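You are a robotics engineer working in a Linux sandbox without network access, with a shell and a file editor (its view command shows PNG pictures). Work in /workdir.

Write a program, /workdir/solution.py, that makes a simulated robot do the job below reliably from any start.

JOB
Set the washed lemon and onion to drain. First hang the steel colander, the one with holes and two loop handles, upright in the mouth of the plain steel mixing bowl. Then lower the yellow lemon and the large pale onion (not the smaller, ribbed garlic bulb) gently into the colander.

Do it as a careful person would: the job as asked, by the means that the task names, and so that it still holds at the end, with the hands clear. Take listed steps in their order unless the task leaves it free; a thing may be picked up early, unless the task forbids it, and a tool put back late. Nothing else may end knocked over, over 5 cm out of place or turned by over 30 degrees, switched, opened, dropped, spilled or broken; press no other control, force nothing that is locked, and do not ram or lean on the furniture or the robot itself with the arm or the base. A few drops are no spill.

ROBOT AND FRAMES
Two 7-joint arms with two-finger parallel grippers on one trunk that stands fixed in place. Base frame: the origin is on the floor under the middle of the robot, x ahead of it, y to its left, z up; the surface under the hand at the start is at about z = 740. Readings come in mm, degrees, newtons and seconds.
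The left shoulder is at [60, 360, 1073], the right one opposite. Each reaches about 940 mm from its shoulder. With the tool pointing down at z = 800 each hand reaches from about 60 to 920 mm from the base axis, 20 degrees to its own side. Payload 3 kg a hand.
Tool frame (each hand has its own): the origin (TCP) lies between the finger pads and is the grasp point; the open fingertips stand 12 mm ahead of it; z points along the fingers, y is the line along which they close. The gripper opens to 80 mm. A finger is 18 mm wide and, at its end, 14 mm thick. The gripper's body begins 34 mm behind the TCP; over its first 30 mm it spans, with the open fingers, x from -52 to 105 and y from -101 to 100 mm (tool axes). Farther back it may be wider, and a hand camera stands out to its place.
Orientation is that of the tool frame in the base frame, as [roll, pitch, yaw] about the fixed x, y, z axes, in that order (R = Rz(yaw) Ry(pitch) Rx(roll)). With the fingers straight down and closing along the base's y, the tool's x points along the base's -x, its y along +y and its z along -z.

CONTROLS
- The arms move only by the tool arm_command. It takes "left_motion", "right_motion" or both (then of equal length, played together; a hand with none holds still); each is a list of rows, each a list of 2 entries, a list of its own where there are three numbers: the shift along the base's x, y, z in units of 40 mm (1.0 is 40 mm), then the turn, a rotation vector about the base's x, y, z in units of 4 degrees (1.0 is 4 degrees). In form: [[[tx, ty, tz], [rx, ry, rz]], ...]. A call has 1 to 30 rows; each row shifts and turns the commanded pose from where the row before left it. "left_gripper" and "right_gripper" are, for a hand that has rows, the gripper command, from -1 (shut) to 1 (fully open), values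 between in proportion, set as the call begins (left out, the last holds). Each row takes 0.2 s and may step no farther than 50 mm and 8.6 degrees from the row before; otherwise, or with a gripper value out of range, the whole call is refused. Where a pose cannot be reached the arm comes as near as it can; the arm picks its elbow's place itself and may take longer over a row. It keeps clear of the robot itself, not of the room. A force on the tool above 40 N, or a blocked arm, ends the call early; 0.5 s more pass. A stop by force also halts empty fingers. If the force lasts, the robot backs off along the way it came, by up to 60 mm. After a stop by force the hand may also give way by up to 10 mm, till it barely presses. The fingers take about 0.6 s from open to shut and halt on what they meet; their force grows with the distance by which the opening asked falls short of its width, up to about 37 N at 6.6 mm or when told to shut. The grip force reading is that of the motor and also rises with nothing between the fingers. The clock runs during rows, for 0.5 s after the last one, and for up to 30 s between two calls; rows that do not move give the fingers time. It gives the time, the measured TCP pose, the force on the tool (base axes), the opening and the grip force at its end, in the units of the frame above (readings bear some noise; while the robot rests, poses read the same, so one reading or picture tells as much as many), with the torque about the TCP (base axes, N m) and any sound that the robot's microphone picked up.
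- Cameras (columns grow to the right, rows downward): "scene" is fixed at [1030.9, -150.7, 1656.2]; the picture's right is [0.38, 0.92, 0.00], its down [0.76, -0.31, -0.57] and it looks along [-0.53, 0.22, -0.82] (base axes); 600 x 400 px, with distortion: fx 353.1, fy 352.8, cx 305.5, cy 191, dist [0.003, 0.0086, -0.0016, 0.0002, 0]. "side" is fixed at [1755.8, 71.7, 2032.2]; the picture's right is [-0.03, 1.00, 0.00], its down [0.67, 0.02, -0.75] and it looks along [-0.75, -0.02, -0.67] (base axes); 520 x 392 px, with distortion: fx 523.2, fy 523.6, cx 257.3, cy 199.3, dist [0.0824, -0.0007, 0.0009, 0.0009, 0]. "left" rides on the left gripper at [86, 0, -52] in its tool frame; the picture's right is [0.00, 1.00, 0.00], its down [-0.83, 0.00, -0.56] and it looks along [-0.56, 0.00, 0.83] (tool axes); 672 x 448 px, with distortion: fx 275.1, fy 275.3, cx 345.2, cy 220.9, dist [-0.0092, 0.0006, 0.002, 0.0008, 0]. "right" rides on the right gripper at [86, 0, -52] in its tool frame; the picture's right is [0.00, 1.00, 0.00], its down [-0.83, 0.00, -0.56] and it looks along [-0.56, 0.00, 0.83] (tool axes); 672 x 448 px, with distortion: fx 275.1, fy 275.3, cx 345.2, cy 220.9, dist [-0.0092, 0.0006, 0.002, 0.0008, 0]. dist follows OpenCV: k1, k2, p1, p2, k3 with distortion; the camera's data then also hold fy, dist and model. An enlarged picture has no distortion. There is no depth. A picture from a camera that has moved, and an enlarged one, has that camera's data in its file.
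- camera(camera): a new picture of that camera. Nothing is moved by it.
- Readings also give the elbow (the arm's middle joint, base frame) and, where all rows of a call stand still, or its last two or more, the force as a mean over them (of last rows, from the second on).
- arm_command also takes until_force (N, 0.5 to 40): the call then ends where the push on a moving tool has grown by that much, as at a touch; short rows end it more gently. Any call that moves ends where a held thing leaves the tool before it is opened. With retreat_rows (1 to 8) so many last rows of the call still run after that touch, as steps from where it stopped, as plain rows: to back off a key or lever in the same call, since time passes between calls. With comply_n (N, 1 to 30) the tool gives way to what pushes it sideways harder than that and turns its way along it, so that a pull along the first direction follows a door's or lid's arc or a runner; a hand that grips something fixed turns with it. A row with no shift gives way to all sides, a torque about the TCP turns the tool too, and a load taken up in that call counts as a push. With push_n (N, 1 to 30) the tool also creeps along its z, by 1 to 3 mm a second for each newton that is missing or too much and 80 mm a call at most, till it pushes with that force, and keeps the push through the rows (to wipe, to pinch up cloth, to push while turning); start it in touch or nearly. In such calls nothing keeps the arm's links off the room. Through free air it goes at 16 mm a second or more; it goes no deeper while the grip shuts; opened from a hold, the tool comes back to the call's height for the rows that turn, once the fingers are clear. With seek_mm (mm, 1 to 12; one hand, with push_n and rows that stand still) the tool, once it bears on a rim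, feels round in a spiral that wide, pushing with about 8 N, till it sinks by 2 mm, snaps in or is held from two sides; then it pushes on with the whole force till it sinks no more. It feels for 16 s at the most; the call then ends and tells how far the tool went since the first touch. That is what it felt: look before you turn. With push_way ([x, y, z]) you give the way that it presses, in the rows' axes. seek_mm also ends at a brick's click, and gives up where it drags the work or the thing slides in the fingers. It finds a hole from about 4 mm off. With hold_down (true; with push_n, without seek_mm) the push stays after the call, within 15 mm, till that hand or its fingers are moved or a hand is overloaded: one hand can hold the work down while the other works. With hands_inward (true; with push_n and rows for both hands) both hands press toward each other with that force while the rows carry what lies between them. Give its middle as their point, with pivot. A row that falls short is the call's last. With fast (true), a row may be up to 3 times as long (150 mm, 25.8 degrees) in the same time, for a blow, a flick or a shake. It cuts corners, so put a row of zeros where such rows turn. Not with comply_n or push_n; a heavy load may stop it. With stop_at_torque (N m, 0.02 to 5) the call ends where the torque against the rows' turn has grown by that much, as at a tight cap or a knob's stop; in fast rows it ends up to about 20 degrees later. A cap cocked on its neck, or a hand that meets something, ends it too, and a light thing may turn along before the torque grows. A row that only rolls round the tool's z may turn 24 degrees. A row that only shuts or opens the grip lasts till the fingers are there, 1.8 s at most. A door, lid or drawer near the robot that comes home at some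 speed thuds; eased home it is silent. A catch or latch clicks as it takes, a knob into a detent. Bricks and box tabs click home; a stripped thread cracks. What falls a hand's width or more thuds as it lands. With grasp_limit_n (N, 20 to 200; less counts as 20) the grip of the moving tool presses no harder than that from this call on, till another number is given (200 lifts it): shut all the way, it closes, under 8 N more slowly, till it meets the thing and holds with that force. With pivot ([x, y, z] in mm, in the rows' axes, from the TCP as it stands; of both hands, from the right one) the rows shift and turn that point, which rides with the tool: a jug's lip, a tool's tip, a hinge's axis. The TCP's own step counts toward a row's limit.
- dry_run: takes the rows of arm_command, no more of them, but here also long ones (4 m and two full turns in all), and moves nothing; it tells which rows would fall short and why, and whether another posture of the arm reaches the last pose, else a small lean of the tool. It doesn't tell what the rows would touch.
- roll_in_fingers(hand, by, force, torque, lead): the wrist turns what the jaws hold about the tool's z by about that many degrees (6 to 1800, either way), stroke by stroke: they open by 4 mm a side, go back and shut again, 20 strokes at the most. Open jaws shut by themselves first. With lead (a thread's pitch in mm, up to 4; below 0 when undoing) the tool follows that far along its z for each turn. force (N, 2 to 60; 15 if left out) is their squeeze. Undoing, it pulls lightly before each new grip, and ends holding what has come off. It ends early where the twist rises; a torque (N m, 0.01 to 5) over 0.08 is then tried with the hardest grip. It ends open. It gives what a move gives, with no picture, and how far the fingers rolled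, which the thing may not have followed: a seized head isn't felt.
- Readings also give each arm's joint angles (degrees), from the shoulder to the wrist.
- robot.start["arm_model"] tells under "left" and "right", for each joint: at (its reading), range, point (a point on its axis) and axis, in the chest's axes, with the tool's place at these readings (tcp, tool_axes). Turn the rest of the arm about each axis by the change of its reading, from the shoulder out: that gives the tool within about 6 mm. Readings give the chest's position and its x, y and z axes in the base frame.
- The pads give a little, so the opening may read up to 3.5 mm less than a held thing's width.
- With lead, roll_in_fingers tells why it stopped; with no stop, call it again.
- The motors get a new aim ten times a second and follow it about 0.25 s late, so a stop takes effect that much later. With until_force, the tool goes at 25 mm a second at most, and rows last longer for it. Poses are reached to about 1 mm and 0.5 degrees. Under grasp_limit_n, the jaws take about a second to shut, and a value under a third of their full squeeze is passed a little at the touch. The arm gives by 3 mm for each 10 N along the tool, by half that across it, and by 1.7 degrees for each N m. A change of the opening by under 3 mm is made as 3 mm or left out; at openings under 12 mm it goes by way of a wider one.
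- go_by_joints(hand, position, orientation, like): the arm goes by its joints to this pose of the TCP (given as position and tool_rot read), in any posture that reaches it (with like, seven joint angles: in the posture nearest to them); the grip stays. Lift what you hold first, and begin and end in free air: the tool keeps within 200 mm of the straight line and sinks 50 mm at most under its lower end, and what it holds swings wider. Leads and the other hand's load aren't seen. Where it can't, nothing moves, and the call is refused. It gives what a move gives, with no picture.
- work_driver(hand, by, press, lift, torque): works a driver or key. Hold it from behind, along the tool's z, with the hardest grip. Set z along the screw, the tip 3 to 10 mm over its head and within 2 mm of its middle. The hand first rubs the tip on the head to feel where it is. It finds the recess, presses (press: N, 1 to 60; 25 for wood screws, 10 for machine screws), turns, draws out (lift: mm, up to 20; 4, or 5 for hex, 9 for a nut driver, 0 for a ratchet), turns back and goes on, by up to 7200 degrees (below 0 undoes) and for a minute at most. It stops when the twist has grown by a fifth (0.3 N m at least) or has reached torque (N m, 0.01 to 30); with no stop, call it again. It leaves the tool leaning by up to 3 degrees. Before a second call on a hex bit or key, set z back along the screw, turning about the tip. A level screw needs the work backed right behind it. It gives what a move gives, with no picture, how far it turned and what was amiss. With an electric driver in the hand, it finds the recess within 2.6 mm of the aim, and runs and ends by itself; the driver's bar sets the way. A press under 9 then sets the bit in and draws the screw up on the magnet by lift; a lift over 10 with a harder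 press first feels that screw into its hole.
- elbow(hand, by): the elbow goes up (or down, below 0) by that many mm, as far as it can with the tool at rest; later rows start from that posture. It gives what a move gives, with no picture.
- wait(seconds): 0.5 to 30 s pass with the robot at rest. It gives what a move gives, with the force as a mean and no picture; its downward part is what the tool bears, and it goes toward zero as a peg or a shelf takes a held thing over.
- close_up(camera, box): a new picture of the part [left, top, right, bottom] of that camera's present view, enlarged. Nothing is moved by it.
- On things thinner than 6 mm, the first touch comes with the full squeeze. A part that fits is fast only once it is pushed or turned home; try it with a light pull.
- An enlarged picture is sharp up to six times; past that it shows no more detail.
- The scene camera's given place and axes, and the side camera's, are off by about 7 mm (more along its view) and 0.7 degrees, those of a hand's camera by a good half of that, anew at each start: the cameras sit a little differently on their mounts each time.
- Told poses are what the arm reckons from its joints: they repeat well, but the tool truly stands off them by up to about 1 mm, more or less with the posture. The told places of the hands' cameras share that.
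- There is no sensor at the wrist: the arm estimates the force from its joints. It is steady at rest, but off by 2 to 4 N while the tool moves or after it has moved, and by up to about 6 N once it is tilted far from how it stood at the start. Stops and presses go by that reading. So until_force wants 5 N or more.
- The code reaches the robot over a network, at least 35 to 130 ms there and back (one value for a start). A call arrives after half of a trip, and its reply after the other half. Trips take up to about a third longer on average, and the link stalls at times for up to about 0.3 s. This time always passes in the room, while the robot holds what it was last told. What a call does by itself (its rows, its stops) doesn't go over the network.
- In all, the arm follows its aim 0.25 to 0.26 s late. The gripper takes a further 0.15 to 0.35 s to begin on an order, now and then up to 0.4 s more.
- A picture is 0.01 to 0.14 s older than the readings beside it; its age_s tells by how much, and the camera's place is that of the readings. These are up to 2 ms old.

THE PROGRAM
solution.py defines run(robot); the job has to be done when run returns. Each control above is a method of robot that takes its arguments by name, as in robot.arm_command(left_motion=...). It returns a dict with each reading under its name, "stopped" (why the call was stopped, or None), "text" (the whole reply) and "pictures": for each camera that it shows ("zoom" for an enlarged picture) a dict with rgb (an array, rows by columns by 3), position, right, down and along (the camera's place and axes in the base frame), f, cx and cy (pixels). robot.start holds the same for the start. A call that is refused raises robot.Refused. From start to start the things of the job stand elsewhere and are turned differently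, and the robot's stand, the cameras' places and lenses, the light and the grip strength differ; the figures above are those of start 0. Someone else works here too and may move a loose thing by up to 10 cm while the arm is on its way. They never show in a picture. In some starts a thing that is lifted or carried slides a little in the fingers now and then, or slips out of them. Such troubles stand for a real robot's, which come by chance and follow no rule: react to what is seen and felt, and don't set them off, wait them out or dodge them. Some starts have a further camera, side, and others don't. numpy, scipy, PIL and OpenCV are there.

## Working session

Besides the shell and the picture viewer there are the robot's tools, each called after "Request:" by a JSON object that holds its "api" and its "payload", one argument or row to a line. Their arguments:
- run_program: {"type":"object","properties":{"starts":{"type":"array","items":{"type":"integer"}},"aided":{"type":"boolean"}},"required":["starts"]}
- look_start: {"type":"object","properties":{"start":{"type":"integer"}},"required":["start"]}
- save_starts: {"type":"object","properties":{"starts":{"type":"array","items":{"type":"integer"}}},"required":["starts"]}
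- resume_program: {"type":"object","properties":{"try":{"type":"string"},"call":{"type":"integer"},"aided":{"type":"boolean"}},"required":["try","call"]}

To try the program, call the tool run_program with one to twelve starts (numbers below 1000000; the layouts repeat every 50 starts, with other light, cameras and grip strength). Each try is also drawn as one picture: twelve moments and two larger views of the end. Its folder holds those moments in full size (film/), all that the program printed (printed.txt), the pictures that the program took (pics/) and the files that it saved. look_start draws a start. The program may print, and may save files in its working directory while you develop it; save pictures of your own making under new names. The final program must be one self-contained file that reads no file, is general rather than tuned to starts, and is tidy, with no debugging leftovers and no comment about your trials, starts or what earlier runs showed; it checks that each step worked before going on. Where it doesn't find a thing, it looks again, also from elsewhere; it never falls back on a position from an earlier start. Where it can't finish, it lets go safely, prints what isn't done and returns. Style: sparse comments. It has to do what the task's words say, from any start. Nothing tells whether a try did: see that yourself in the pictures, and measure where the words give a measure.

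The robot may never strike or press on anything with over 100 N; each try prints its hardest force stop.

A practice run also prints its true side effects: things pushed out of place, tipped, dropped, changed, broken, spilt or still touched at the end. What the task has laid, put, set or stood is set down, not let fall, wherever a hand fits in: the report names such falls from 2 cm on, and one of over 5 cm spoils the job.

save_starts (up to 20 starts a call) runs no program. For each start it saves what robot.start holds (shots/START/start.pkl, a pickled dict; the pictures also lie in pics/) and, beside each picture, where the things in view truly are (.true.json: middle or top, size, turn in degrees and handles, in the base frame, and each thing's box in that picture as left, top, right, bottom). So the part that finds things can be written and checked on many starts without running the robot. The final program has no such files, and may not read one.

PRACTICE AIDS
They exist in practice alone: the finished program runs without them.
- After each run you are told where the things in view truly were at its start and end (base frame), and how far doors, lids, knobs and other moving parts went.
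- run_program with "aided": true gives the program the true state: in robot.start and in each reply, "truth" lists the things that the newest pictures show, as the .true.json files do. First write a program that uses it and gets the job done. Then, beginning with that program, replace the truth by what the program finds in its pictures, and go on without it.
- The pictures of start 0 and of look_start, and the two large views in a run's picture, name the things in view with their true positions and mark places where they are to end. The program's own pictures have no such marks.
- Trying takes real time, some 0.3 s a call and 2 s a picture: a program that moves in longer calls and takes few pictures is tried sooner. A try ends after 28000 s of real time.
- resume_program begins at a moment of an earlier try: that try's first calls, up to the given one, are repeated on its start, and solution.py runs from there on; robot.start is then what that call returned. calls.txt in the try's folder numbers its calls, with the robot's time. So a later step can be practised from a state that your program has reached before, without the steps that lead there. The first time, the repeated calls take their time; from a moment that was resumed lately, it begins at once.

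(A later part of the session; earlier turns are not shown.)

Request:
{"api": "run_program", "payload": {
  "starts": [0,1,2,4,5,6,8,13,15,19,22,25],
  "aided": true
}}

```text
start 0: the program ran to its end; ended at 93 s after 59 calls; force stops 0; side effects: none; picture: runs/020_start0/film.png
truly, at the start (base frame, mm): colander middle [470.0, 200.0, 796.0], turned 90.0 degrees; mixing bowl top [417.0, -159.0, 744.0], turned 7.0 degrees; lemon middle [727.0, -210.0, 768.0], turned 179.0 degrees; onion middle [832.0, -179.0, 779.0], turned -157.0 degrees; steel mixing bowl middle [417.0, -159.0, 795.0], turned 7.0 degrees; piece of mozzarella middle [720.0, 359.0, 754.0], turned 71.0 degrees; piece of mozzarella middle [673.0, 409.0, 754.0], turned 114.0 degrees; basil leaf middle [704.0, 391.0, 752.0], turned 140.0 degrees; plain pizza base middle [740.0, 120.0, 750.0], turned 80.0 degrees; piece of mozzarella middle [734.0, 427.0, 754.0], turned 160.0 degrees; pizza pan middle [740.0, 120.0, 747.0], turned 0.0 degrees; basil leaf middle [764.0, 405.0, 752.0], turned 50.0 degrees; piece of mozzarella middle [788.0, 379.0, 754.0], turned 54.0 degrees; margherita pizza middle [740.0, 425.0, 750.0], turned 40.0 degrees; piece of mozzarella middle [694.0, 475.0, 754.0], turned 167.0 degrees; pizza pan middle [740.0, 425.0, 747.0], turned 0.0 degrees
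truly, at the end (base frame, mm): colander middle [416.0, -171.0, 808.0], turned 100.0 degrees; mixing bowl top [416.0, -171.0, 744.0], turned 22.0 degrees; lemon middle [727.0, -210.0, 768.0], turned 179.0 degrees; onion middle [832.0, -179.0, 779.0], turned -157.0 degrees; tomato middle [632.0, -424.0, 788.0]; steel mixing bowl middle [416.0, -171.0, 795.0], turned 22.0 degrees; tomato middle [638.0, -520.0, 788.0]
The colander hangs in the bowl, with the lemon and the onion in it.

start 1: the program ran to its end; ended at 186 s after 117 calls; force stops 0; side effects: none; picture: runs/020_start1/film.png
truly, at the start (base frame, mm): colander middle [570.0, 200.0, 796.0], turned 90.0 degrees; mixing bowl top [522.0, -141.0, 744.0], turned 0.0 degrees; lemon middle [830.0, -80.0, 768.0], turned -3.0 degrees; onion middle [803.0, -180.0, 779.0], turned 126.0 degrees; steel mixing bowl middle [522.0, -141.0, 795.0], turned 0.0 degrees; tomato middle [732.0, -424.0, 788.0]; mushroom middle [837.0, -434.0, 782.0], turned 37.0 degrees; wooden spoon middle [840.0, -326.0, 747.0], turned 0.0 degrees; tomato middle [738.0, -520.0, 788.0]; cherry tomato middle [850.0, -470.0, 776.0], turned 30.0 degrees; piece of mozzarella middle [773.0, 409.0, 754.0], turned 114.0 degrees
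truly, at the end (base frame, mm): colander middle [521.0, -141.0, 808.0], turned 111.0 degrees; mixing bowl top [522.0, -141.0, 744.0], turned 1.0 degrees; lemon middle [830.0, -80.0, 768.0], turned -3.0 degrees; onion middle [803.0, -180.0, 779.0], turned 126.0 degrees
truly, parts that move: dial turns from 0 (shut) to 355 (open) degrees: 0 at the start, 0 to 0 on the way, 0 at the end
The colander hangs in the bowl, with the lemon and the onion in it.

start 2: the program ran to its end; ended at 167 s after 104 calls; force stops 0; side effects: none; picture: runs/020_start2/film.png
truly, at the start (base frame, mm): colander middle [470.0, 200.0, 796.0], turned 90.0 degrees; mixing bowl top [457.0, -225.0, 744.0], turned -174.0 degrees; lemon middle [771.0, -250.0, 768.0], turned -171.0 degrees; onion middle [644.0, -218.0, 779.0], turned 63.0 degrees; tomato middle [632.0, -424.0, 788.0]; steel mixing bowl middle [457.0, -225.0, 795.0], turned -174.0 degrees; mushroom middle [737.0, -434.0, 782.0], turned 37.0 degrees; tomato middle [638.0, -520.0, 788.0]; piece of mozzarella middle [720.0, 359.0, 754.0], turned 71.0 degrees; piece of mozzarella middle [673.0, 409.0, 754.0], turned 114.0 degrees; cherry tomato middle [750.0, -470.0, 776.0], turned 30.0 degrees; basil leaf middle [704.0, 391.0, 752.0], turned 140.0 degrees; wooden spoon middle [740.0, -326.0, 747.0], turned 0.0 degrees; plain pizza base middle [740.0, 120.0, 750.0], turned 80.0 degrees; pizza pan middle [740.0, 120.0, 747.0], turned 0.0 degrees; wooden board middle [740.0, -475.0, 751.0], turned 0.0 degrees
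truly, at the end (base frame, mm): colander middle [456.0, -227.0, 808.0], turned 137.0 degrees; mixing bowl top [456.0, -227.0, 744.0], turned -174.0 degrees; lemon middle [771.0, -250.0, 768.0], turned -171.0 degrees; onion middle [644.0, -218.0, 779.0], turned 63.0 degrees; steel mixing bowl middle [456.0, -227.0, 795.0], turned -174.0 degrees; tomato middle [632.0, -424.0, 788.0]; tomato middle [638.0, -520.0, 788.0]
The colander hangs in the bowl, with the lemon and the onion in it.

start 4: the program ran to its end; ended at 106 s after 65 calls; force stops 0; side effects: none; picture: runs/020_start4/film.png
truly, at the start (base frame, mm): colander middle [520.0, 200.0, 796.0], turned 90.0 degrees; mixing bowl top [504.0, -224.0, 744.0], turned -99.0 degrees; lemon middle [860.0, -184.0, 768.0], turned 62.0 degrees; onion middle [711.0, -179.0, 779.0], turned -111.0 degrees; steel mixing bowl middle [504.0, -224.0, 795.0], turned -99.0 degrees; tomato middle [682.0, -424.0, 788.0]; mushroom middle [787.0, -434.0, 782.0], turned 37.0 degrees; wooden spoon middle [790.0, -326.0, 747.0], turned 0.0 degrees; tomato middle [688.0, -520.0, 788.0]; cherry tomato middle [800.0, -470.0, 776.0], turned 30.0 degrees; piece of mozzarella middle [770.0, 359.0, 754.0], turned 71.0 degrees; wooden board middle [790.0, -475.0, 751.0], turned 0.0 degrees; piece of mozzarella middle [723.0, 409.0, 754.0], turned 114.0 degrees; basil leaf middle [754.0, 391.0, 752.0], turned 140.0 degrees; plain pizza base middle [790.0, 120.0, 750.0], turned 80.0 degrees; pizza pan middle [790.0, 120.0, 747.0], turned 0.0 degrees
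truly, at the end (base frame, mm): colander middle [504.0, -223.0, 808.0], turned 134.0 degrees; mixing bowl top [504.0, -223.0, 744.0], turned -100.0 degrees; lemon middle [860.0, -184.0, 768.0], turned 62.0 degrees; onion middle [711.0, -179.0, 779.0], turned -111.0 degrees; steel mixing bowl middle [504.0, -223.0, 795.0], turned -100.0 degrees
The colander hangs in the bowl, with the lemon and the onion in it.

start 5: the program ran to its end; ended at 97 s after 58 calls; force stops 0; side effects: none; picture: runs/020_start5/film.png
truly, at the start (base frame, mm): colander middle [397.0, 173.0, 796.0], turned 91.0 degrees; mixing bowl top [422.0, -157.0, 744.0], turned 17.0 degrees; lemon middle [733.0, -218.0, 768.0], turned 62.0 degrees; onion middle [836.0, -101.0, 779.0], turned 173.0 degrees; piece of mozzarella middle [673.0, 409.0, 754.0], turned 114.0 degrees; piece of mozzarella middle [720.0, 359.0, 754.0], turned 71.0 degrees; basil leaf middle [704.0, 391.0, 752.0], turned 140.0 degrees; steel mixing bowl middle [422.0, -157.0, 795.0], turned 17.0 degrees; piece of mozzarella middle [734.0, 427.0, 754.0], turned 160.0 degrees; plain pizza base middle [740.0, 120.0, 750.0], turned 80.0 degrees; pizza pan middle [740.0, 120.0, 747.0], turned 0.0 degrees; margherita pizza middle [740.0, 425.0, 750.0], turned 40.0 degrees; piece of mozzarella middle [694.0, 475.0, 754.0], turned 167.0 degrees; basil leaf middle [764.0, 405.0, 752.0], turned 50.0 degrees; piece of mozzarella middle [788.0, 379.0, 754.0], turned 54.0 degrees; pizza pan middle [740.0, 425.0, 747.0], turned 0.0 degrees
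truly, at the end (base frame, mm): colander middle [422.0, -156.0, 808.0], turned 95.0 degrees; mixing bowl top [422.0, -155.0, 744.0], turned 12.0 degrees; lemon middle [733.0, -218.0, 768.0], turned 62.0 degrees; onion middle [836.0, -101.0, 779.0], turned 173.0 degrees; tomato middle [632.0, -424.0, 788.0]; steel mixing bowl middle [422.0, -155.0, 795.0], turned 12.0 degrees; tomato middle [638.0, -520.0, 788.0]
The colander hangs in the bowl, with the lemon and the onion in it.

start 6: the program ran to its end; ended at 142 s after 87 calls; force stops 0; side effects: none; picture: runs/020_start6/film.png
truly, at the start (base frame, mm): colander middle [509.0, 163.0, 796.0], turned 84.0 degrees; mixing bowl top [590.0, -120.0, 744.0], turned 0.0 degrees; lemon middle [797.0, -143.0, 768.0], turned -136.0 degrees; onion middle [632.0, -333.0, 779.0], turned 174.0 degrees; tomato middle [732.0, -424.0, 788.0]; steel mixing bowl middle [590.0, -120.0, 795.0], turned 0.0 degrees; tomato middle [738.0, -520.0, 788.0]; mushroom middle [837.0, -434.0, 782.0], turned 37.0 degrees; wooden spoon middle [840.0, -326.0, 747.0], turned 0.0 degrees; cherry tomato middle [850.0, -470.0, 776.0], turned 30.0 degrees; plain pizza base middle [840.0, 120.0, 750.0], turned 80.0 degrees; wooden board middle [840.0, -475.0, 751.0], turned 0.0 degrees; pizza pan middle [840.0, 120.0, 747.0], turned 0.0 degrees; mushroom middle [838.0, -550.0, 781.0], turned 38.0 degrees; piece of mozzarella middle [820.0, 359.0, 754.0], turned 71.0 degrees; piece of mozzarella middle [773.0, 409.0, 754.0], turned 114.0 degrees
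truly, at the end (base frame, mm): colander middle [589.0, -121.0, 808.0], turned 131.0 degrees; mixing bowl top [590.0, -121.0, 744.0], turned 0.0 degrees; lemon middle [797.0, -143.0, 768.0], turned -136.0 degrees; onion middle [632.0, -333.0, 779.0], turned 174.0 degrees
truly, parts that move: dial turns from 0 (shut) to 355 (open) degrees: 0 at the start, 0 to 0 on the way, 0 at the end
The colander hangs in the bowl, with the lemon and the onion in it.

start 8: the program ran to its end; ended at 108 s after 66 calls; force stops 0; side effects: none; picture: runs/020_start8/film.png
truly, at the start (base frame, mm): colander middle [570.0, 150.0, 796.0], turned 90.0 degrees; mixing bowl top [528.0, -342.0, 744.0], turned 80.0 degrees; lemon middle [930.0, -224.0, 768.0], turned -180.0 degrees; onion middle [759.0, -289.0, 779.0], turned -150.0 degrees; steel mixing bowl middle [528.0, -342.0, 795.0], turned 80.0 degrees; piece of mozzarella middle [773.0, 359.0, 754.0], turned 114.0 degrees; tomato middle [732.0, -474.0, 788.0]; piece of mozzarella middle [820.0, 309.0, 754.0], turned 71.0 degrees; basil leaf middle [804.0, 341.0, 752.0], turned 140.0 degrees; plain pizza base middle [840.0, 70.0, 750.0], turned 80.0 degrees; pizza pan middle [840.0, 70.0, 747.0], turned 0.0 degrees; piece of mozzarella middle [834.0, 377.0, 754.0], turned 160.0 degrees; piece of mozzarella middle [794.0, 425.0, 754.0], turned 167.0 degrees; margherita pizza middle [840.0, 375.0, 750.0], turned 40.0 degrees; basil leaf middle [864.0, 355.0, 752.0], turned 50.0 degrees; pizza pan middle [840.0, 375.0, 747.0], turned 0.0 degrees
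truly, at the end (base frame, mm): colander middle [530.0, -341.0, 809.0], turned 32.0 degrees; mixing bowl top [530.0, -340.0, 744.0], turned 83.0 degrees; lemon middle [930.0, -224.0, 768.0], turned -180.0 degrees; onion middle [759.0, -289.0, 779.0], turned -150.0 degrees; steel mixing bowl middle [530.0, -340.0, 795.0], turned 83.0 degrees
The colander hangs in the bowl, with the lemon and the onion in it.

start 13: the program ran to its end; ended at 266 s after 173 calls; force stops 0; side effects: none; picture: runs/020_start13/film.png
truly, at the start (base frame, mm): colander middle [520.0, 250.0, 796.0], turned 90.0 degrees; mixing bowl top [481.0, -215.0, 744.0], turned -77.0 degrees; lemon middle [556.0, 6.0, 768.0], turned 103.0 degrees; onion middle [816.0, -188.0, 779.0], turned 50.0 degrees; steel mixing bowl middle [481.0, -215.0, 795.0], turned -77.0 degrees; tomato middle [682.0, -374.0, 788.0]; piece of mozzarella middle [770.0, 409.0, 754.0], turned 71.0 degrees; piece of mozzarella middle [723.0, 459.0, 754.0], turned 114.0 degrees; basil leaf middle [754.0, 441.0, 752.0], turned 140.0 degrees; plain pizza base middle [790.0, 170.0, 750.0], turned 80.0 degrees; pizza pan middle [790.0, 170.0, 747.0], turned 0.0 degrees
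truly, at the end (base frame, mm): colander middle [483.0, -216.0, 808.0], turned 121.0 degrees; mixing bowl top [483.0, -216.0, 744.0], turned -74.0 degrees; lemon middle [556.0, 6.0, 768.0], turned 103.0 degrees; onion middle [816.0, -188.0, 779.0], turned 50.0 degrees; steel mixing bowl middle [483.0, -216.0, 795.0], turned -74.0 degrees
truly, parts that move: dial turns from 0 (shut) to 355 (open) degrees: 0 at the start, 0 to 0 on the way, 0 at the end
The colander hangs in the bowl, with the lemon and the onion in it.

start 15: the program ran to its end; ended at 104 s after 65 calls; force stops 0; side effects: none; picture: runs/020_start15/film.png
truly, at the start (base frame, mm): colander middle [468.0, 313.0, 796.0], turned 176.0 degrees; mixing bowl top [540.0, -120.0, 744.0], turned 0.0 degrees; lemon middle [755.0, -78.0, 768.0], turned 166.0 degrees; onion middle [864.0, -216.0, 779.0], turned -22.0 degrees; steel mixing bowl middle [540.0, -120.0, 795.0], turned 0.0 degrees; tomato middle [682.0, -424.0, 788.0]; piece of mozzarella middle [723.0, 409.0, 754.0], turned 114.0 degrees; wooden spoon middle [790.0, -326.0, 747.0], turned 0.0 degrees; piece of mozzarella middle [770.0, 359.0, 754.0], turned 71.0 degrees; basil leaf middle [754.0, 391.0, 752.0], turned 140.0 degrees; mushroom middle [787.0, -434.0, 782.0], turned 37.0 degrees; piece of mozzarella middle [744.0, 475.0, 754.0], turned 167.0 degrees; piece of mozzarella middle [784.0, 427.0, 754.0], turned 160.0 degrees
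truly, at the end (base frame, mm): colander middle [540.0, -120.0, 808.0], turned -175.0 degrees; mixing bowl top [540.0, -120.0, 744.0], turned 0.0 degrees; lemon middle [755.0, -78.0, 768.0], turned 166.0 degrees; onion middle [864.0, -216.0, 779.0], turned -22.0 degrees; tomato middle [682.0, -424.0, 788.0]
The colander hangs in the bowl, with the lemon and the onion in it.

start 19: the program ran to its end; ended at 99 s after 61 calls; force stops 0; side effects: none; picture: runs/020_start19/film.png
truly, at the start (base frame, mm): colander middle [420.0, 200.0, 796.0], turned 90.0 degrees; mixing bowl top [370.0, -195.0, 744.0], turned 158.0 degrees; lemon middle [781.0, -93.0, 768.0], turned -89.0 degrees; onion middle [707.0, -225.0, 779.0], turned 92.0 degrees; steel mixing bowl middle [370.0, -195.0, 795.0], turned 158.0 degrees; piece of mozzarella middle [623.0, 409.0, 754.0], turned 114.0 degrees; piece of mozzarella middle [670.0, 359.0, 754.0], turned 71.0 degrees; basil leaf middle [654.0, 391.0, 752.0], turned 140.0 degrees; plain pizza base middle [690.0, 120.0, 750.0], turned 80.0 degrees; pizza pan middle [690.0, 120.0, 747.0], turned 0.0 degrees; piece of mozzarella middle [684.0, 427.0, 754.0], turned 160.0 degrees; piece of mozzarella middle [644.0, 475.0, 754.0], turned 167.0 degrees; margherita pizza middle [690.0, 425.0, 750.0], turned 40.0 degrees; basil leaf middle [714.0, 405.0, 752.0], turned 50.0 degrees; pizza pan middle [690.0, 425.0, 747.0], turned 0.0 degrees; tomato middle [582.0, -424.0, 788.0]
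truly, at the end (base frame, mm): colander middle [369.0, -194.0, 808.0], turned 102.0 degrees; mixing bowl top [369.0, -194.0, 744.0], turned 158.0 degrees; lemon middle [781.0, -93.0, 768.0], turned -89.0 degrees; onion middle [707.0, -225.0, 779.0], turned 92.0 degrees; tomato middle [582.0, -424.0, 788.0]; tomato middle [588.0, -520.0, 788.0]; steel mixing bowl middle [369.0, -194.0, 795.0], turned 158.0 degrees; piece of mozzarella middle [623.0, 409.0, 754.0], turned 114.0 degrees
The colander hangs in the bowl, with the lemon and the onion in it.

start 22: the program ran to its end; ended at 105 s after 63 calls; force stops 0; side effects: none; picture: runs/020_start22/film.png
truly, at the start (base frame, mm): colander middle [469.0, 233.0, 796.0], turned -4.0 degrees; mixing bowl top [471.0, -139.0, 744.0], turned -110.0 degrees; lemon middle [861.0, -89.0, 768.0], turned 75.0 degrees; onion middle [840.0, -200.0, 779.0], turned -25.0 degrees; steel mixing bowl middle [471.0, -139.0, 795.0], turned -110.0 degrees
truly, at the end (base frame, mm): colander middle [471.0, -140.0, 808.0], turned -9.0 degrees; mixing bowl top [471.0, -140.0, 744.0], turned -109.0 degrees; lemon middle [861.0, -89.0, 768.0], turned 75.0 degrees; onion middle [840.0, -200.0, 779.0], turned -25.0 degrees; steel mixing bowl middle [471.0, -140.0, 795.0], turned -109.0 degrees; tomato middle [682.0, -424.0, 788.0]
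The colander hangs in the bowl, with the lemon and the onion in it.

start 25: the program ran to its end; ended at 103 s after 64 calls; force stops 0; side effects: none; picture: runs/020_start25/film.png
truly, at the start (base frame, mm): colander middle [478.0, 34.0, 796.0], turned 168.0 degrees; mixing bowl top [484.0, -257.0, 744.0], turned 164.0 degrees; lemon middle [707.0, -131.0, 768.0], turned -111.0 degrees; onion middle [862.0, -203.0, 779.0], turned 150.0 degrees; steel mixing bowl middle [484.0, -257.0, 795.0], turned 164.0 degrees; tomato middle [682.0, -424.0, 788.0]; plain pizza base middle [790.0, 120.0, 750.0], turned 80.0 degrees; pizza pan middle [790.0, 120.0, 747.0], turned 0.0 degrees
truly, at the end (base frame, mm): colander middle [482.0, -259.0, 808.0], turned 158.0 degrees; mixing bowl top [482.0, -259.0, 744.0], turned 160.0 degrees; lemon middle [707.0, -131.0, 768.0], turned -111.0 degrees; onion middle [862.0, -203.0, 779.0], turned 150.0 degrees; steel mixing bowl middle [482.0, -259.0, 795.0], turned 160.0 degrees
The colander hangs in the bowl, with the lemon and the onion in it.
```

```bash
cd /workdir && cat > dev/after.sh <<'E'
#!/bin/bash
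for d in runs/$1_*; do echo "== $d"; sed -n '/take True/,$p' $d/dev.txt | grep -vE "holes|plans|fit |truth|calib|examine|review" | cut -c1-${2:-170} | head -${3:-16}; done
E
chmod +x dev/after.sh; dev/after.sh 020 150 14
```

```text
== runs/020_start0
  53.7 take True 2.6 call 35 force 36.9
  64.9   EMULATED SLIP colander [514.4, -159.0, 996.6] 0.0
  64.9   move failed left [ 514.4 -159.   996.6] goal [ 515.1 -158.8  995. ] 0.1
  66.5 PUT BACK False
  66.5 release left [ 514.4 -159.   996.6] 0.0 [ 416. -159. 1004.] call 41
  82.5   -> None 0.3s
  90.2   -> colander [ 418.6 -168.1  862.5] s1.00 tilt3.5 yaw100 | err [ 2.6  2.9 -0.8] yaw0 T3 0.9s
  90.2 check ['lemon', 'onion'] col[416.0, -171.0, 808.0]t3 bow[416.0, -171.0, 795.0]t0 lem[727.0, -210.0, 768.0]t0 oni[832.0, -179.0, 779.0]t0
  93.2 END 59 calls 18 pics col[416.0, -171.0, 808.0]t3 bow[416.0, -171.0, 795.0]t0 lem[727.0, -210.0, 768.0]t0 oni[832.0, -179.0, 779.0]t0
== runs/020_start1
  53.4 take True 2.8 call 35 force 29.2
  59.4   EMULATED SLIP colander [669.1, 199.6, 901.3] 0.0
  59.4   move failed left [669.1 199.6 901.3] goal [668.4 200.7 900.2] 0.0
  59.4 PUT BACK False
  59.4 release left [669.1 199.6 901.3] 0.0 [571.1 199.6 912.8] call 38
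  74.2   -> bowl [ 522.1 -141.2  849.8] s1.00 tilt0.0 yaw-0 | err [ 0.1 -0.2  0.3] yaw-0 T0 0.2s
  83.5   -> colander [578.8 199.1 851.6] s1.00 tilt0.0 yaw90 | err [-1.2 -0.9  0.3] yaw0 T0 0.2s
  83.5 check ['colander', 'lemon', 'onion'] col[580.0, 200.0, 796.0]t0 bow[522.0, -141.0, 795.0]t0 lem[830.0, -80.0, 768.0]t0 oni[803.0, -180.0, 779.0
  83.5 approach left colander [676.8 199.1 840.1] yaw-90 lean[-0. 12.] pic 18
  95.8   -> [  0.  -98.2   9.1]
  97.8 take True 2.8 call 63 force 28.8
 103.1   STOP 67 left [678.0, 200.7, 978.6] 0.0 stopped in row 5 (left hand): the held thing left the tool; the commanded pose is now the measured one
 103.1   move failed left [678.  200.7 978.6] goal [ 614.5 -107.6  995. ] 20.1
 104.6 PUT BACK False
== runs/020_start13
  52.3 take True 2.6 call 35 force 23.0
  61.5   EMULATED SLIP colander [597.4, 77.7, 996.8] 0.0
  61.5   move failed left [597.4  77.7 996.8] goal [ 565.9 -165.9  995. ] 17.5
  63.1 PUT BACK False
  63.1 release left [597.4  77.7 996.8] 0.0 [ 501.5   56.4 1005.9] call 41
  76.8   -> bowl [ 480.8 -214.9  849.7] s1.00 tilt0.0 yaw-0 | err [-0.2  0.1  0.2] yaw77 T0 0.2s
  86.4   -> colander [528.4 123.3 851.5] s1.00 tilt0.0 yaw96 | err [-0.6 -0.7  0.2] yaw0 T0 0.2s
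  86.4 check ['colander', 'lemon', 'onion'] col[529.0, 124.0, 796.0]t0 bow[481.0, -215.0, 795.0]t0 lem[556.0, 6.0, 768.0]t0 oni[816.0, -188.0, 779.0]t
  86.4 approach left colander [625.9 133.6 840. ] yaw-84 lean[-1.3 11.9] pic 18
  98.2   -> [  0.  -98.2   9.1]
 100.5 take True 2.6 call 66 force 23.2
 108.2 in_place False 0.1s
 112.8   -> True
 118.8   move failed left [ 567.5 -165.8  899. ] goal [ 566.  -165.7  896.1] 0.4
== runs/020_start15
  56.8 take True 2.7 call 36 force 33.1
  65.6 in_place False 0.1s
  69.8   EMULATED SLIP colander [554.4, -23.7, 996.2] 0.0
  74.1   DRIFT None was bowl [ 540.1 -120.5  849.8] s1.00 tilt0.0 yaw0 | err [ 0.1 -0.5  0.3] yaw0 T0
  74.1   -> False
  76.3 PUT BACK False
  76.3 release left [554.4 -23.7 996.3] 0.0 [ 536.8 -120.5 1003.7] call 48
  93.0   -> None 0.3s
 100.6   -> colander [ 537.7 -121.9  863. ] s1.00 tilt2.7 yaw6 | err [-2.3 -1.9 -0.3] yaw1 T3 0.9s
 100.6 check ['lemon', 'onion'] col[540.0, -120.0, 808.0]t3 bow[540.0, -120.0, 795.0]t0 lem[755.0, -78.0, 768.0]t0 oni[864.0, -216.0, 779.0]t0
 104.0 END 66 calls 21 pics col[540.0, -120.0, 808.0]t3 bow[540.0, -120.0, 795.0]t0 lem[755.0, -78.0, 768.0]t0 oni[864.0, -216.0, 779.0]t0
== runs/020_start19
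  55.5 take True 2.6 call 36 force 41.9
  64.0 in_place True 0.1s
  71.2   EMULATED SLIP colander [467.4, -195.4, 907.8] 0.0
  71.2   move failed left [ 467.4 -195.4  907.8] goal [ 467.9 -194.8  896.2] 0.3
  72.8 PUT BACK False
  72.8 release left [ 467.4 -195.4  907.8] 0.0 [ 369.  -195.   914.7] call 44
  88.4   -> None 0.2s
  96.2   -> colander [ 363.8 -194.3  862.2] s1.00 tilt4.9 yaw102 | err [-5.2 -0.3 -1.1] yaw-0 T5 1.0s
  96.2 check ['lemon', 'onion'] col[369.0, -194.0, 808.0]t5 bow[369.0, -194.0, 795.0]t0 lem[781.0, -93.0, 768.0]t0 oni[707.0, -225.0, 779.0]t0
  99.1 END 61 calls 19 pics col[369.0, -194.0, 808.0]t5 bow[369.0, -194.0, 795.0]t0 lem[781.0, -93.0, 768.0]t0 oni[707.0, -225.0, 779.0]t0
== runs/020_start2
  54.3 take True 2.6 call 35 force 38.3
  65.0   EMULATED SLIP colander [552.9, -135.3, 996.2] 0.0
  65.0   move failed left [ 552.9 -135.3  996.2] goal [ 549.1 -191.2  995. ] 2.8
  66.6 PUT BACK False
  66.6 release left [ 553.  -135.3  996.2] 0.0 [ 459.1 -164.6 1004.1] call 41
  80.8   -> None 0.3s
  88.4   -> None 1.0s
  96.6   -> None 1.0s
 109.9   -> colander [503.6   7.5 864.6] s1.00 tilt29.0 yaw103 | err [ 7.6 25.5 -6.7] yaw0 T29 1.0s
 109.9 check ['colander', 'lemon', 'onion'] col[496.0, -18.0, 816.0]t29 bow[470.0, -172.0, 813.0]t47 lem[771.0, -250.0, 768.0]t0 oni[644.0, -218.0, 77
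 114.3 approach right colander [456.5 -71.3 900.9] yaw-29 lean[-17.3   2.5] pic 23
 124.7   -> [ 0.  98.2  9.1]
 126.7 take True 4.2 call 82 force 37.7
 133.7 in_place True 0.2s
== runs/020_start22
  58.1 take True 2.7 call 35 force 37.7
  66.3 in_place False 0.1s
  70.8   EMULATED SLIP colander [486.1, -40.6, 995.9] 0.0
  75.3   DRIFT [ 5.4 -6.5 -0. ] was bowl [ 470.6 -138.6  849.8] s1.00 tilt0.0 yaw-0 | err [-0.4  1.4  0.3] yaw-71 T0
  75.3   -> False
  77.6 PUT BACK False
  77.6 release left [486.1 -40.7 995.9] 0.0 [ 468.8 -137.6 1003.1] call 47
  93.6   -> None 0.3s
 101.3   -> colander [ 472.  -136.6  863. ] s1.00 tilt3.6 yaw170 | err [ 1.   3.4 -0.3] yaw-1 T4 0.9s
 101.3 check ['lemon', 'onion'] col[471.0, -140.0, 808.0]t4 bow[471.0, -140.0, 795.0]t0 lem[861.0, -89.0, 768.0]t0 oni[840.0, -200.0, 779.0]t0
 104.6 END 64 calls 21 pics col[471.0, -140.0, 808.0]t4 bow[471.0, -140.0, 795.0]t0 lem[861.0, -89.0, 768.0]t0 oni[840.0, -200.0, 779.0]t0
== runs/020_start25
  56.5 take True 2.7 call 35 force 44.5
  65.0 in_place False 0.1s
  69.4   EMULATED SLIP colander [500.7, -160.3, 994.1] 0.0
  73.7   DRIFT [  0.6 -11.1   0. ] was bowl [ 484.  -256.9  849.8] s1.00 tilt0.0 yaw-0 | err [2.  2.1 0.3] yaw20 T0
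  73.7   -> False
  76.0 PUT BACK False
  76.0 release left [ 500.7 -160.3  994.1] 0.0 [ 484.3 -257.3 1001.3] call 48
  92.3   -> None 0.2s
  99.9   -> colander [ 479.9 -260.7  862.7] s1.00 tilt2.6 yaw158 | err [-2.1 -1.7 -0.6] yaw-0 T3 0.9s
  99.9 check ['lemon', 'onion'] col[482.0, -259.0, 808.0]t3 bow[482.0, -259.0, 795.0]t0 lem[707.0, -131.0, 768.0]t0 oni[862.0, -203.0, 779.0]t0
 103.1 END 65 calls 21 pics col[482.0, -259.0, 808.0]t3 bow[482.0, -259.0, 795.0]t0 lem[707.0, -131.0, 768.0]t0 oni[862.0, -203.0, 779.0]t0
== runs/020_start4
  55.9 take True 2.6 call 35 force 29.7
  65.1 in_place False 0.1s
  69.8   EMULATED SLIP colander [580.0, -159.8, 994.2] 0.0
  74.4   DRIFT [-0.3 -4.7  0. ] was bowl [ 504.2 -224.   850.1] s1.00 tilt0.0 yaw0 | err [ 0.2 -1.   0.6] yaw-80 T0
  74.4   -> False
  76.8 PUT BACK False
  76.8 release left [ 580.  -159.8  994.2] 0.0 [ 504.7 -223.  1002.1] call 48
  94.8   -> None 0.3s
 102.8   -> colander [ 507.2 -221.3  863.4] s1.00 tilt3.2 yaw134 | err [3.2 1.7 0.1] yaw-0 T3 1.0s
 102.8 check ['lemon', 'onion'] col[504.0, -223.0, 808.0]t3 bow[504.0, -223.0, 795.0]t0 lem[860.0, -184.0, 768.0]t0 oni[711.0, -179.0, 779.0]t0
 106.0 END 66 calls 21 pics col[504.0, -223.0, 808.0]t3 bow[504.0, -223.0, 795.0]t0 lem[860.0, -184.0, 768.0]t0 oni[711.0, -179.0, 779.0]t0
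== runs/020_start5
  62.4 take True 2.6 call 36 force 45.4
  74.3   EMULATED SLIP colander [522.0, -156.0, 997.4] 0.0
  74.3   move failed right [ 522.  -156.   997.4] goal [ 520.8 -156.7  995. ] 0.2
  75.9 PUT BACK False
  75.9 release right [ 522.  -156.   997.4] 0.0 [ 423.6 -156.  1005. ] call 42
  86.3   -> None 0.2s
  93.9   -> colander [ 424.1 -156.6  863.3] s1.00 tilt2.3 yaw94 | err [ 2.1 -0.6 -0. ] yaw-1 T3 0.9s
  93.9 check ['lemon', 'onion'] col[422.0, -156.0, 808.0]t3 bow[422.0, -155.0, 795.0]t0 lem[733.0, -218.0, 768.0]t0 oni[836.0, -101.0, 779.0]t0
  96.9 END 58 calls 18 pics col[422.0, -156.0, 808.0]t3 bow[422.0, -155.0, 795.0]t0 lem[733.0, -218.0, 768.0]t0 oni[836.0, -101.0, 779.0]t0
== runs/020_start6
  54.4 take True 2.6 call 35 force 22.3
  60.7   EMULATED SLIP colander [607.8, 153.7, 902.4] 0.0
  60.7   move failed left [607.8 153.7 902.4] goal [606.9 153.6 900. ] 0.2
  60.7 PUT BACK False
  60.7 release left [607.8 153.7 902.4] 0.0 [510.4 164.1 914.1] call 38
  75.7   -> bowl [ 589.5 -119.8  849.6] s1.00 tilt0.0 yaw0 | err [-0.5  0.2  0.1] yaw0 T0 0.2s
  85.3   -> colander [520.2 162.5 851.5] s1.00 tilt0.0 yaw84 | err [ 0.2 -0.5  0.2] yaw0 T0 0.2s
  85.3 check ['colander', 'lemon', 'onion'] col[520.0, 163.0, 796.0]t0 bow[590.0, -120.0, 795.0]t0 lem[797.0, -143.0, 768.0]t0 oni[632.0, -333.0, 779.
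  85.3 approach left colander [617.7 152.3 840. ] yaw-96 lean[ 1.3 11.9] pic 18
  97.5   -> [  0.  -98.2   9.1]
  99.6 take True 2.6 call 63 force 22.2
 106.5 in_place False 0.1s
 111.8   -> True
 117.0   -> True
== runs/020_start8
  60.9 take True 2.7 call 37 force 28.0
  69.8 in_place False 0.2s
  74.2   EMULATED SLIP colander [476.9, -256.4, 997.6] 0.0
  78.6   DRIFT [ 6.   1.4 -0. ] was bowl [ 527.5 -342.2  849.8] s1.00 tilt0.0 yaw0 | err [-2.5 -2.2  0.3] yaw-83 T0
  78.6   -> False
  81.0 PUT BACK False
  81.0 release right [ 476.9 -256.4  997.6] 0.0 [ 526.1 -341.6 1004.6] call 49
  95.7   -> None 0.2s
 103.5   -> colander [ 526.4 -336.8  864.3] s1.00 tilt5.7 yaw32 | err [-3.6  4.2  0. ] yaw0 T6 1.0s
 103.5 check ['lemon', 'onion'] col[530.0, -341.0, 809.0]t6 bow[530.0, -340.0, 795.0]t0 lem[930.0, -224.0, 768.0]t0 oni[759.0, -289.0, 779.0]t0
 108.0 END 67 calls 21 pics col[530.0, -341.0, 809.0]t6 bow[530.0, -340.0, 795.0]t0 lem[930.0, -224.0, 768.0]t0 oni[759.0, -289.0, 779.0]t0
```

```bash
cd /workdir && for s in 1 13 2; do echo "== $s"; sed -n '/take True/,$p' runs/020_start$s/dev.txt | grep -vE "holes|plans|truth|calib" | cut -c1-190 | tail -n +12; done
```

```text
== 1
  88.7     fit colander [580.  200.7 851.5] s0.97 tilt0.0 yaw90 | err [-0.   0.7  0.2] yaw0 T0
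  93.3     fit colander [579.8 200.3 851.5] s0.91 tilt0.0 yaw90 | err [-0.2  0.3  0.2] yaw0 T0
  95.8     fit colander [580.4 204.1 851.6] s0.67 tilt0.0 yaw90 | err [0.4 4.1 0.3] yaw-0 T0
  95.8   -> [  0.  -98.2   9.1]
  97.8 take True 2.8 call 63 force 28.8
 103.1   STOP 67 left [678.0, 200.7, 978.6] 0.0 stopped in row 5 (left hand): the held thing left the tool; the commanded pose is now the measured one
 103.1   move failed left [678.  200.7 978.6] goal [ 614.5 -107.6  995. ] 20.1
 104.6 PUT BACK False
 104.6 release left [678.  200.7 978.6] 0.0 [580.1 200.7 990.6] call 68
 108.4 examine bowl [ 522.1 -141.2  849.8] pic 22
 119.2   -> bowl [ 522.  -141.2  849.7] s1.00 tilt0.0 yaw0 | err [ 0.  -0.2  0.2] yaw0 T0 0.2s
 119.2 examine colander [580.1 200.7 851.5] pic 24
 128.5   -> colander [634.5 208.6 851.5] s1.00 tilt0.0 yaw88 | err [-0.5 -0.4  0.2] yaw-1 T0 0.3s
 128.5 check ['colander', 'lemon', 'onion'] col[635.0, 209.0, 796.0]t0 bow[522.0, -141.0, 795.0]t0 lem[830.0, -80.0, 768.0]t0 oni[803.0, -180.0, 779.0]t0
 128.5 approach left colander [732.5 205.2 840. ] yaw-92 lean[ 0.4 12. ] pic 26
 133.8     fit colander [634.9 209.2 851.6] s0.98 tilt0.0 yaw88 | err [-0.1  0.2  0.3] yaw-1 T0
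 138.5     fit colander [635.3 209.6 851.6] s0.91 tilt0.0 yaw88 | err [0.3 0.6 0.3] yaw-1 T0
 141.0     fit colander [635.6 213.4 851.7] s0.70 tilt0.0 yaw88 | err [0.6 4.4 0.4] yaw-1 T0
 141.0   -> [  0.  -98.2   9.1]
 143.4 take True 2.8 call 93 force 29.0
 151.4 in_place False 0.2s
 151.4 review left [ 615.4 -108.9  996.5] 2.8 pic 30 load colander [ 522.9 -142.5 1003.7] s1.00 tilt2.5 yaw110 | err [-1.1 -1.5  1.4] yaw0 T3
 156.0   -> True
 161.2 review left [ 614.9 -109.3  898.3] 2.8 pic 32 load colander [ 522.4 -142.9  905.5] s1.00 tilt2.5 yaw110 | err [-2.6 -1.9  1.2] yaw0 T3
 161.2   -> True
 166.4 DRAWN [ 522.  -141.3  849.9] [ 522.  -141.2  849.7] [ 614.1 -107.3  865.5]
 166.4 release left [ 614.1 -107.3  865.5] 2.8 [ 521.6 -140.8  872.7] call 106
 170.2 examine colander [ 521.6 -140.8  872.7] pic 35
 183.0   -> colander [ 517.9 -143.1  863. ] s1.00 tilt4.0 yaw112 | err [-3.1 -2.1 -0.3] yaw1 T4 1.0s
 183.0 check ['lemon', 'onion'] col[521.0, -141.0, 808.0]t4 bow[522.0, -141.0, 795.0]t0 lem[830.0, -80.0, 768.0]t0 oni[803.0, -180.0, 779.0]t0
 186.2 END 117 calls 37 pics col[521.0, -141.0, 808.0]t4 bow[522.0, -141.0, 795.0]t0 lem[830.0, -80.0, 768.0]t0 oni[803.0, -180.0, 779.0]t0
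== 13
  91.2     fit colander [529.1 123.6 851.5] s0.97 tilt0.0 yaw96 | err [ 0.1 -0.4  0.2] yaw0 T0
  95.8     fit colander [529.5 124.8 851.4] s0.83 tilt0.0 yaw96 | err [0.5 0.8 0.1] yaw-0 T0
  98.2     fit colander [529.4 125.5 851.4] s0.67 tilt0.0 yaw96 | err [0.4 1.5 0.1] yaw-0 T0
  98.2   -> [  0.  -98.2   9.1]
 100.5 take True 2.6 call 66 force 23.2
 108.2 in_place False 0.1s
 108.2 review left [ 567.3 -166.   995.2] 5.3 pic 22 load colander [ 482.1 -215.2 1002.6] s1.00 tilt2.4 yaw120 | err [-14.9 -10.2  32.3] yaw-0 T18
 112.8   -> True
 118.8   move failed left [ 567.5 -165.8  899. ] goal [ 566.  -165.7  896.1] 0.4
 123.0 in_place False 0.2s
 123.0 review left [ 565.8 -164.9  994.6] 5.3 pic 25 load colander [ 480.4 -213.7 1002.2] s1.00 tilt2.3 yaw120 | err [-15.6  -9.7  32.9] yaw-0 T18
 123.0   -> True
 129.0   STOP 84 left [566.6, -165.8, 900.1] 5.3 stopped in row 20 (left hand): the force on the tool changed by as much as was asked; the commanded pose now l
 129.0   move failed left [ 566.6 -165.8  900.1] goal [ 566.  -165.7  896.1] 0.6
 132.5 in_place False 0.1s
 132.5 review left [ 565.3 -165.4  994.6] 5.3 pic 28 load colander [ 479.9 -214.4 1001.1] s1.00 tilt2.9 yaw120 | err [-17.1  -9.4  32.8] yaw-0 T18
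 132.5   -> True
 138.7   move failed left [ 566.7 -166.3  899.4] goal [ 566.  -165.7  896.1] 0.2
 143.1 in_place False 0.2s
 143.1 review left [ 566.3 -165.6  995.4] 5.3 pic 31 load colander [ 481.3 -215.1 1002.8] s1.00 tilt2.4 yaw120 | err [-15.7  -9.1  32.5] yaw0 T18
 143.1   -> True
 149.3   move failed left [ 566.5 -166.1  899.1] goal [ 566.  -165.7  896.1] 0.3
 153.6 in_place False 0.1s
 153.6 review left [ 565.9 -165.7  994.6] 5.3 pic 34 load colander [ 480.7 -214.9 1001.3] s1.00 tilt2.8 yaw120 | err [-16.3  -8.9  32. ] yaw-0 T18
 153.6   -> True
 159.8 review left [ 566.9 -165.5  898.9] 5.3 pic 36 load colander [ 481.8 -214.8  906.5] s1.00 tilt2.3 yaw120 | err [-14.2  -7.8  31.2] yaw0 T16
 159.8   -> True
 161.8   STOP 113 left [565.8, -165.3, 891.7] 5.6 stopped in row 4 (left hand): the force on the tool changed by as much as was asked; the commanded pose now li
 161.8   move failed left [ 565.8 -165.3  891.7] goal [ 566.  -165.7  866.1] 0.6
 165.6 in_place False 0.1s
 165.6 review left [ 565.5 -165.3  994.1] 5.3 pic 39 load colander [ 479.8 -213.9  999.8] s1.00 tilt3.4 yaw120 | err [-18.2  -7.9  31.5] yaw-0 T18
 165.6   -> True
 171.3   STOP 120 left [565.6, -166.3, 900.9] 5.3 stopped in row 20 (left hand): the force on the tool changed by as much as was asked; the commanded pose now l
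 171.3   move failed left [ 565.6 -166.3  900.9] goal [ 566.  -165.7  896.1] 0.8
 172.9 PUT BACK True
 180.9   STOP 123 left [626.5, 135.0, 885.9] 5.3 stopped in row 7 (left hand): the force on the tool changed by as much as was asked; the commanded pose now li
 180.9   move failed left [626.5 135.  885.9] goal [627.  135.1 839.9] 0.4
 180.9 release left [626.5 135.  885.9] 5.3 [529.  124.5 897.1] call 123
 184.6 examine bowl [ 480.8 -214.9  849.7] pic 42
 196.2   -> bowl [ 482.6 -216.   849.7] s1.00 tilt0.0 yaw0 | err [-0.4 -0.   0.2] yaw74 T0 0.2s
 196.2 examine colander [529.5 124.8 851.5] pic 44
 206.2   -> colander [562.4 132.4 851.5] s1.00 tilt0.0 yaw96 | err [-0.6 -0.6  0.2] yaw1 T0 0.3s
 206.2 check ['colander', 'lemon', 'onion'] col[563.0, 133.0, 796.0]t0 bow[483.0, -216.0, 795.0]t0 lem[556.0, 6.0, 768.0]t0 oni[816.0, -188.0, 779.0]t0
 206.2 approach left colander [659.9 142.7 840. ] yaw-84 lean[-1.3 11.9] pic 46
 211.6     fit colander [563.  133.  851.6] s0.97 tilt0.0 yaw96 | err [ 0.  -0.   0.3] yaw1 T0
 216.2     fit colander [563.4 134.  851.5] s0.86 tilt0.0 yaw96 | err [0.4 1.  0.2] yaw1 T0
 218.7     fit colander [563.5 136.2 851.6] s0.74 tilt0.0 yaw96 | err [0.5 3.2 0.3] yaw1 T0
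 218.7   -> [  0.  -98.2   9.1]
 220.9 take True 2.6 call 148 force 22.9
 229.6 in_place False 0.2s
 229.6 review left [ 569.1 -167.9  997.4] 2.6 pic 50 load colander [ 483.8 -217.  1004.3] s1.00 tilt2.7 yaw120 | err [-3.2 -1.   2. ] yaw-0 T3
 234.2   -> True
 240.1 review left [ 567.3 -167.4  896.1] 2.6 pic 52 load colander [ 482.  -216.4  904. ] s1.00 tilt2.1 yaw120 | err [-3.   0.6  2.7] yaw-0 T2
 240.1   -> True
 244.2 DRAWN [ 480.6 -215.1  849.8] [ 482.6 -216.   849.7] [ 567.5 -167.4  866.2]
 244.2 release left [ 567.5 -167.4  866.2] 2.6 [ 482.2 -216.4  873.9] call 161
 247.9 examine colander [ 482.2 -216.4  873.9] pic 55
 262.5   -> colander [ 478.6 -217.4  862.9] s1.00 tilt4.8 yaw122 | err [-4.4 -1.4 -0.4] yaw1 T5 1.0s
 262.5 check ['lemon', 'onion'] col[483.0, -216.0, 808.0]t5 bow[483.0, -216.0, 795.0]t0 lem[556.0, 6.0, 768.0]t0 oni[816.0, -188.0, 779.0]t0
 265.6 END 173 calls 57 pics col[483.0, -216.0, 808.0]t5 bow[483.0, -216.0, 795.0]t0 lem[556.0, 6.0, 768.0]t0 oni[816.0, -188.0, 779.0]t0
== 2
 102.6 examine colander [500.4   3.2 851.9] pic 21
 109.9   -> colander [503.6   7.5 864.6] s1.00 tilt29.0 yaw103 | err [ 7.6 25.5 -6.7] yaw0 T29 1.0s
 109.9 check ['colander', 'lemon', 'onion'] col[496.0, -18.0, 816.0]t29 bow[470.0, -172.0, 813.0]t47 lem[771.0, -250.0, 768.0]t0 oni[644.0, -218.0, 779.0]t0
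 114.3 approach right colander [456.5 -71.3 900.9] yaw-29 lean[-17.3   2.5] pic 23
 117.5     fit colander [503.3   8.  864.6] s0.99 tilt29.0 yaw103 | err [ 7.3 26.  -6.7] yaw0 T29
 122.2     fit colander [503.1   7.7 864.6] s0.98 tilt29.0 yaw103 | err [ 7.1 25.7 -6.7] yaw0 T29
 124.7     fit colander [502.8   7.8 864.7] s0.80 tilt29.0 yaw103 | err [ 6.8 25.8 -6.6] yaw0 T29
 124.7   -> [ 0.  98.2  9.1]
 126.7 take True 4.2 call 82 force 37.7
 133.7 in_place True 0.2s
 138.6 review right [ 475.5 -322.1  898.3] 3.9 pic 27 load colander [ 458.1 -225.2  905.2] s1.00 tilt2.7 yaw140 | err [-1.9  2.8  0.9] yaw1 T3
 143.0   -> True
 147.2 DRAWN [ 456.6 -224.8  849.8] [ 456.6 -224.8  849.8] [ 475.3 -322.4  867.8]
 147.2 release right [ 475.3 -322.4  867.8] 3.9 [ 457.9 -225.5  874.8] call 92
 151.0 examine colander [ 457.9 -225.5  874.8] pic 30
 163.5   -> colander [ 456.1 -225.6  863.1] s1.00 tilt0.9 yaw138 | err [ 0.1  1.4 -0.2] yaw1 T1 1.0s
 163.5 check ['lemon', 'onion'] col[456.0, -227.0, 808.0]t1 bow[456.0, -227.0, 795.0]t0 lem[771.0, -250.0, 768.0]t0 oni[644.0, -218.0, 779.0]t0
 166.6 END 104 calls 32 pics col[456.0, -227.0, 808.0]t1 bow[456.0, -227.0, 795.0]t0 lem[771.0, -250.0, 768.0]t0 oni[644.0, -218.0, 779.0]t0
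```

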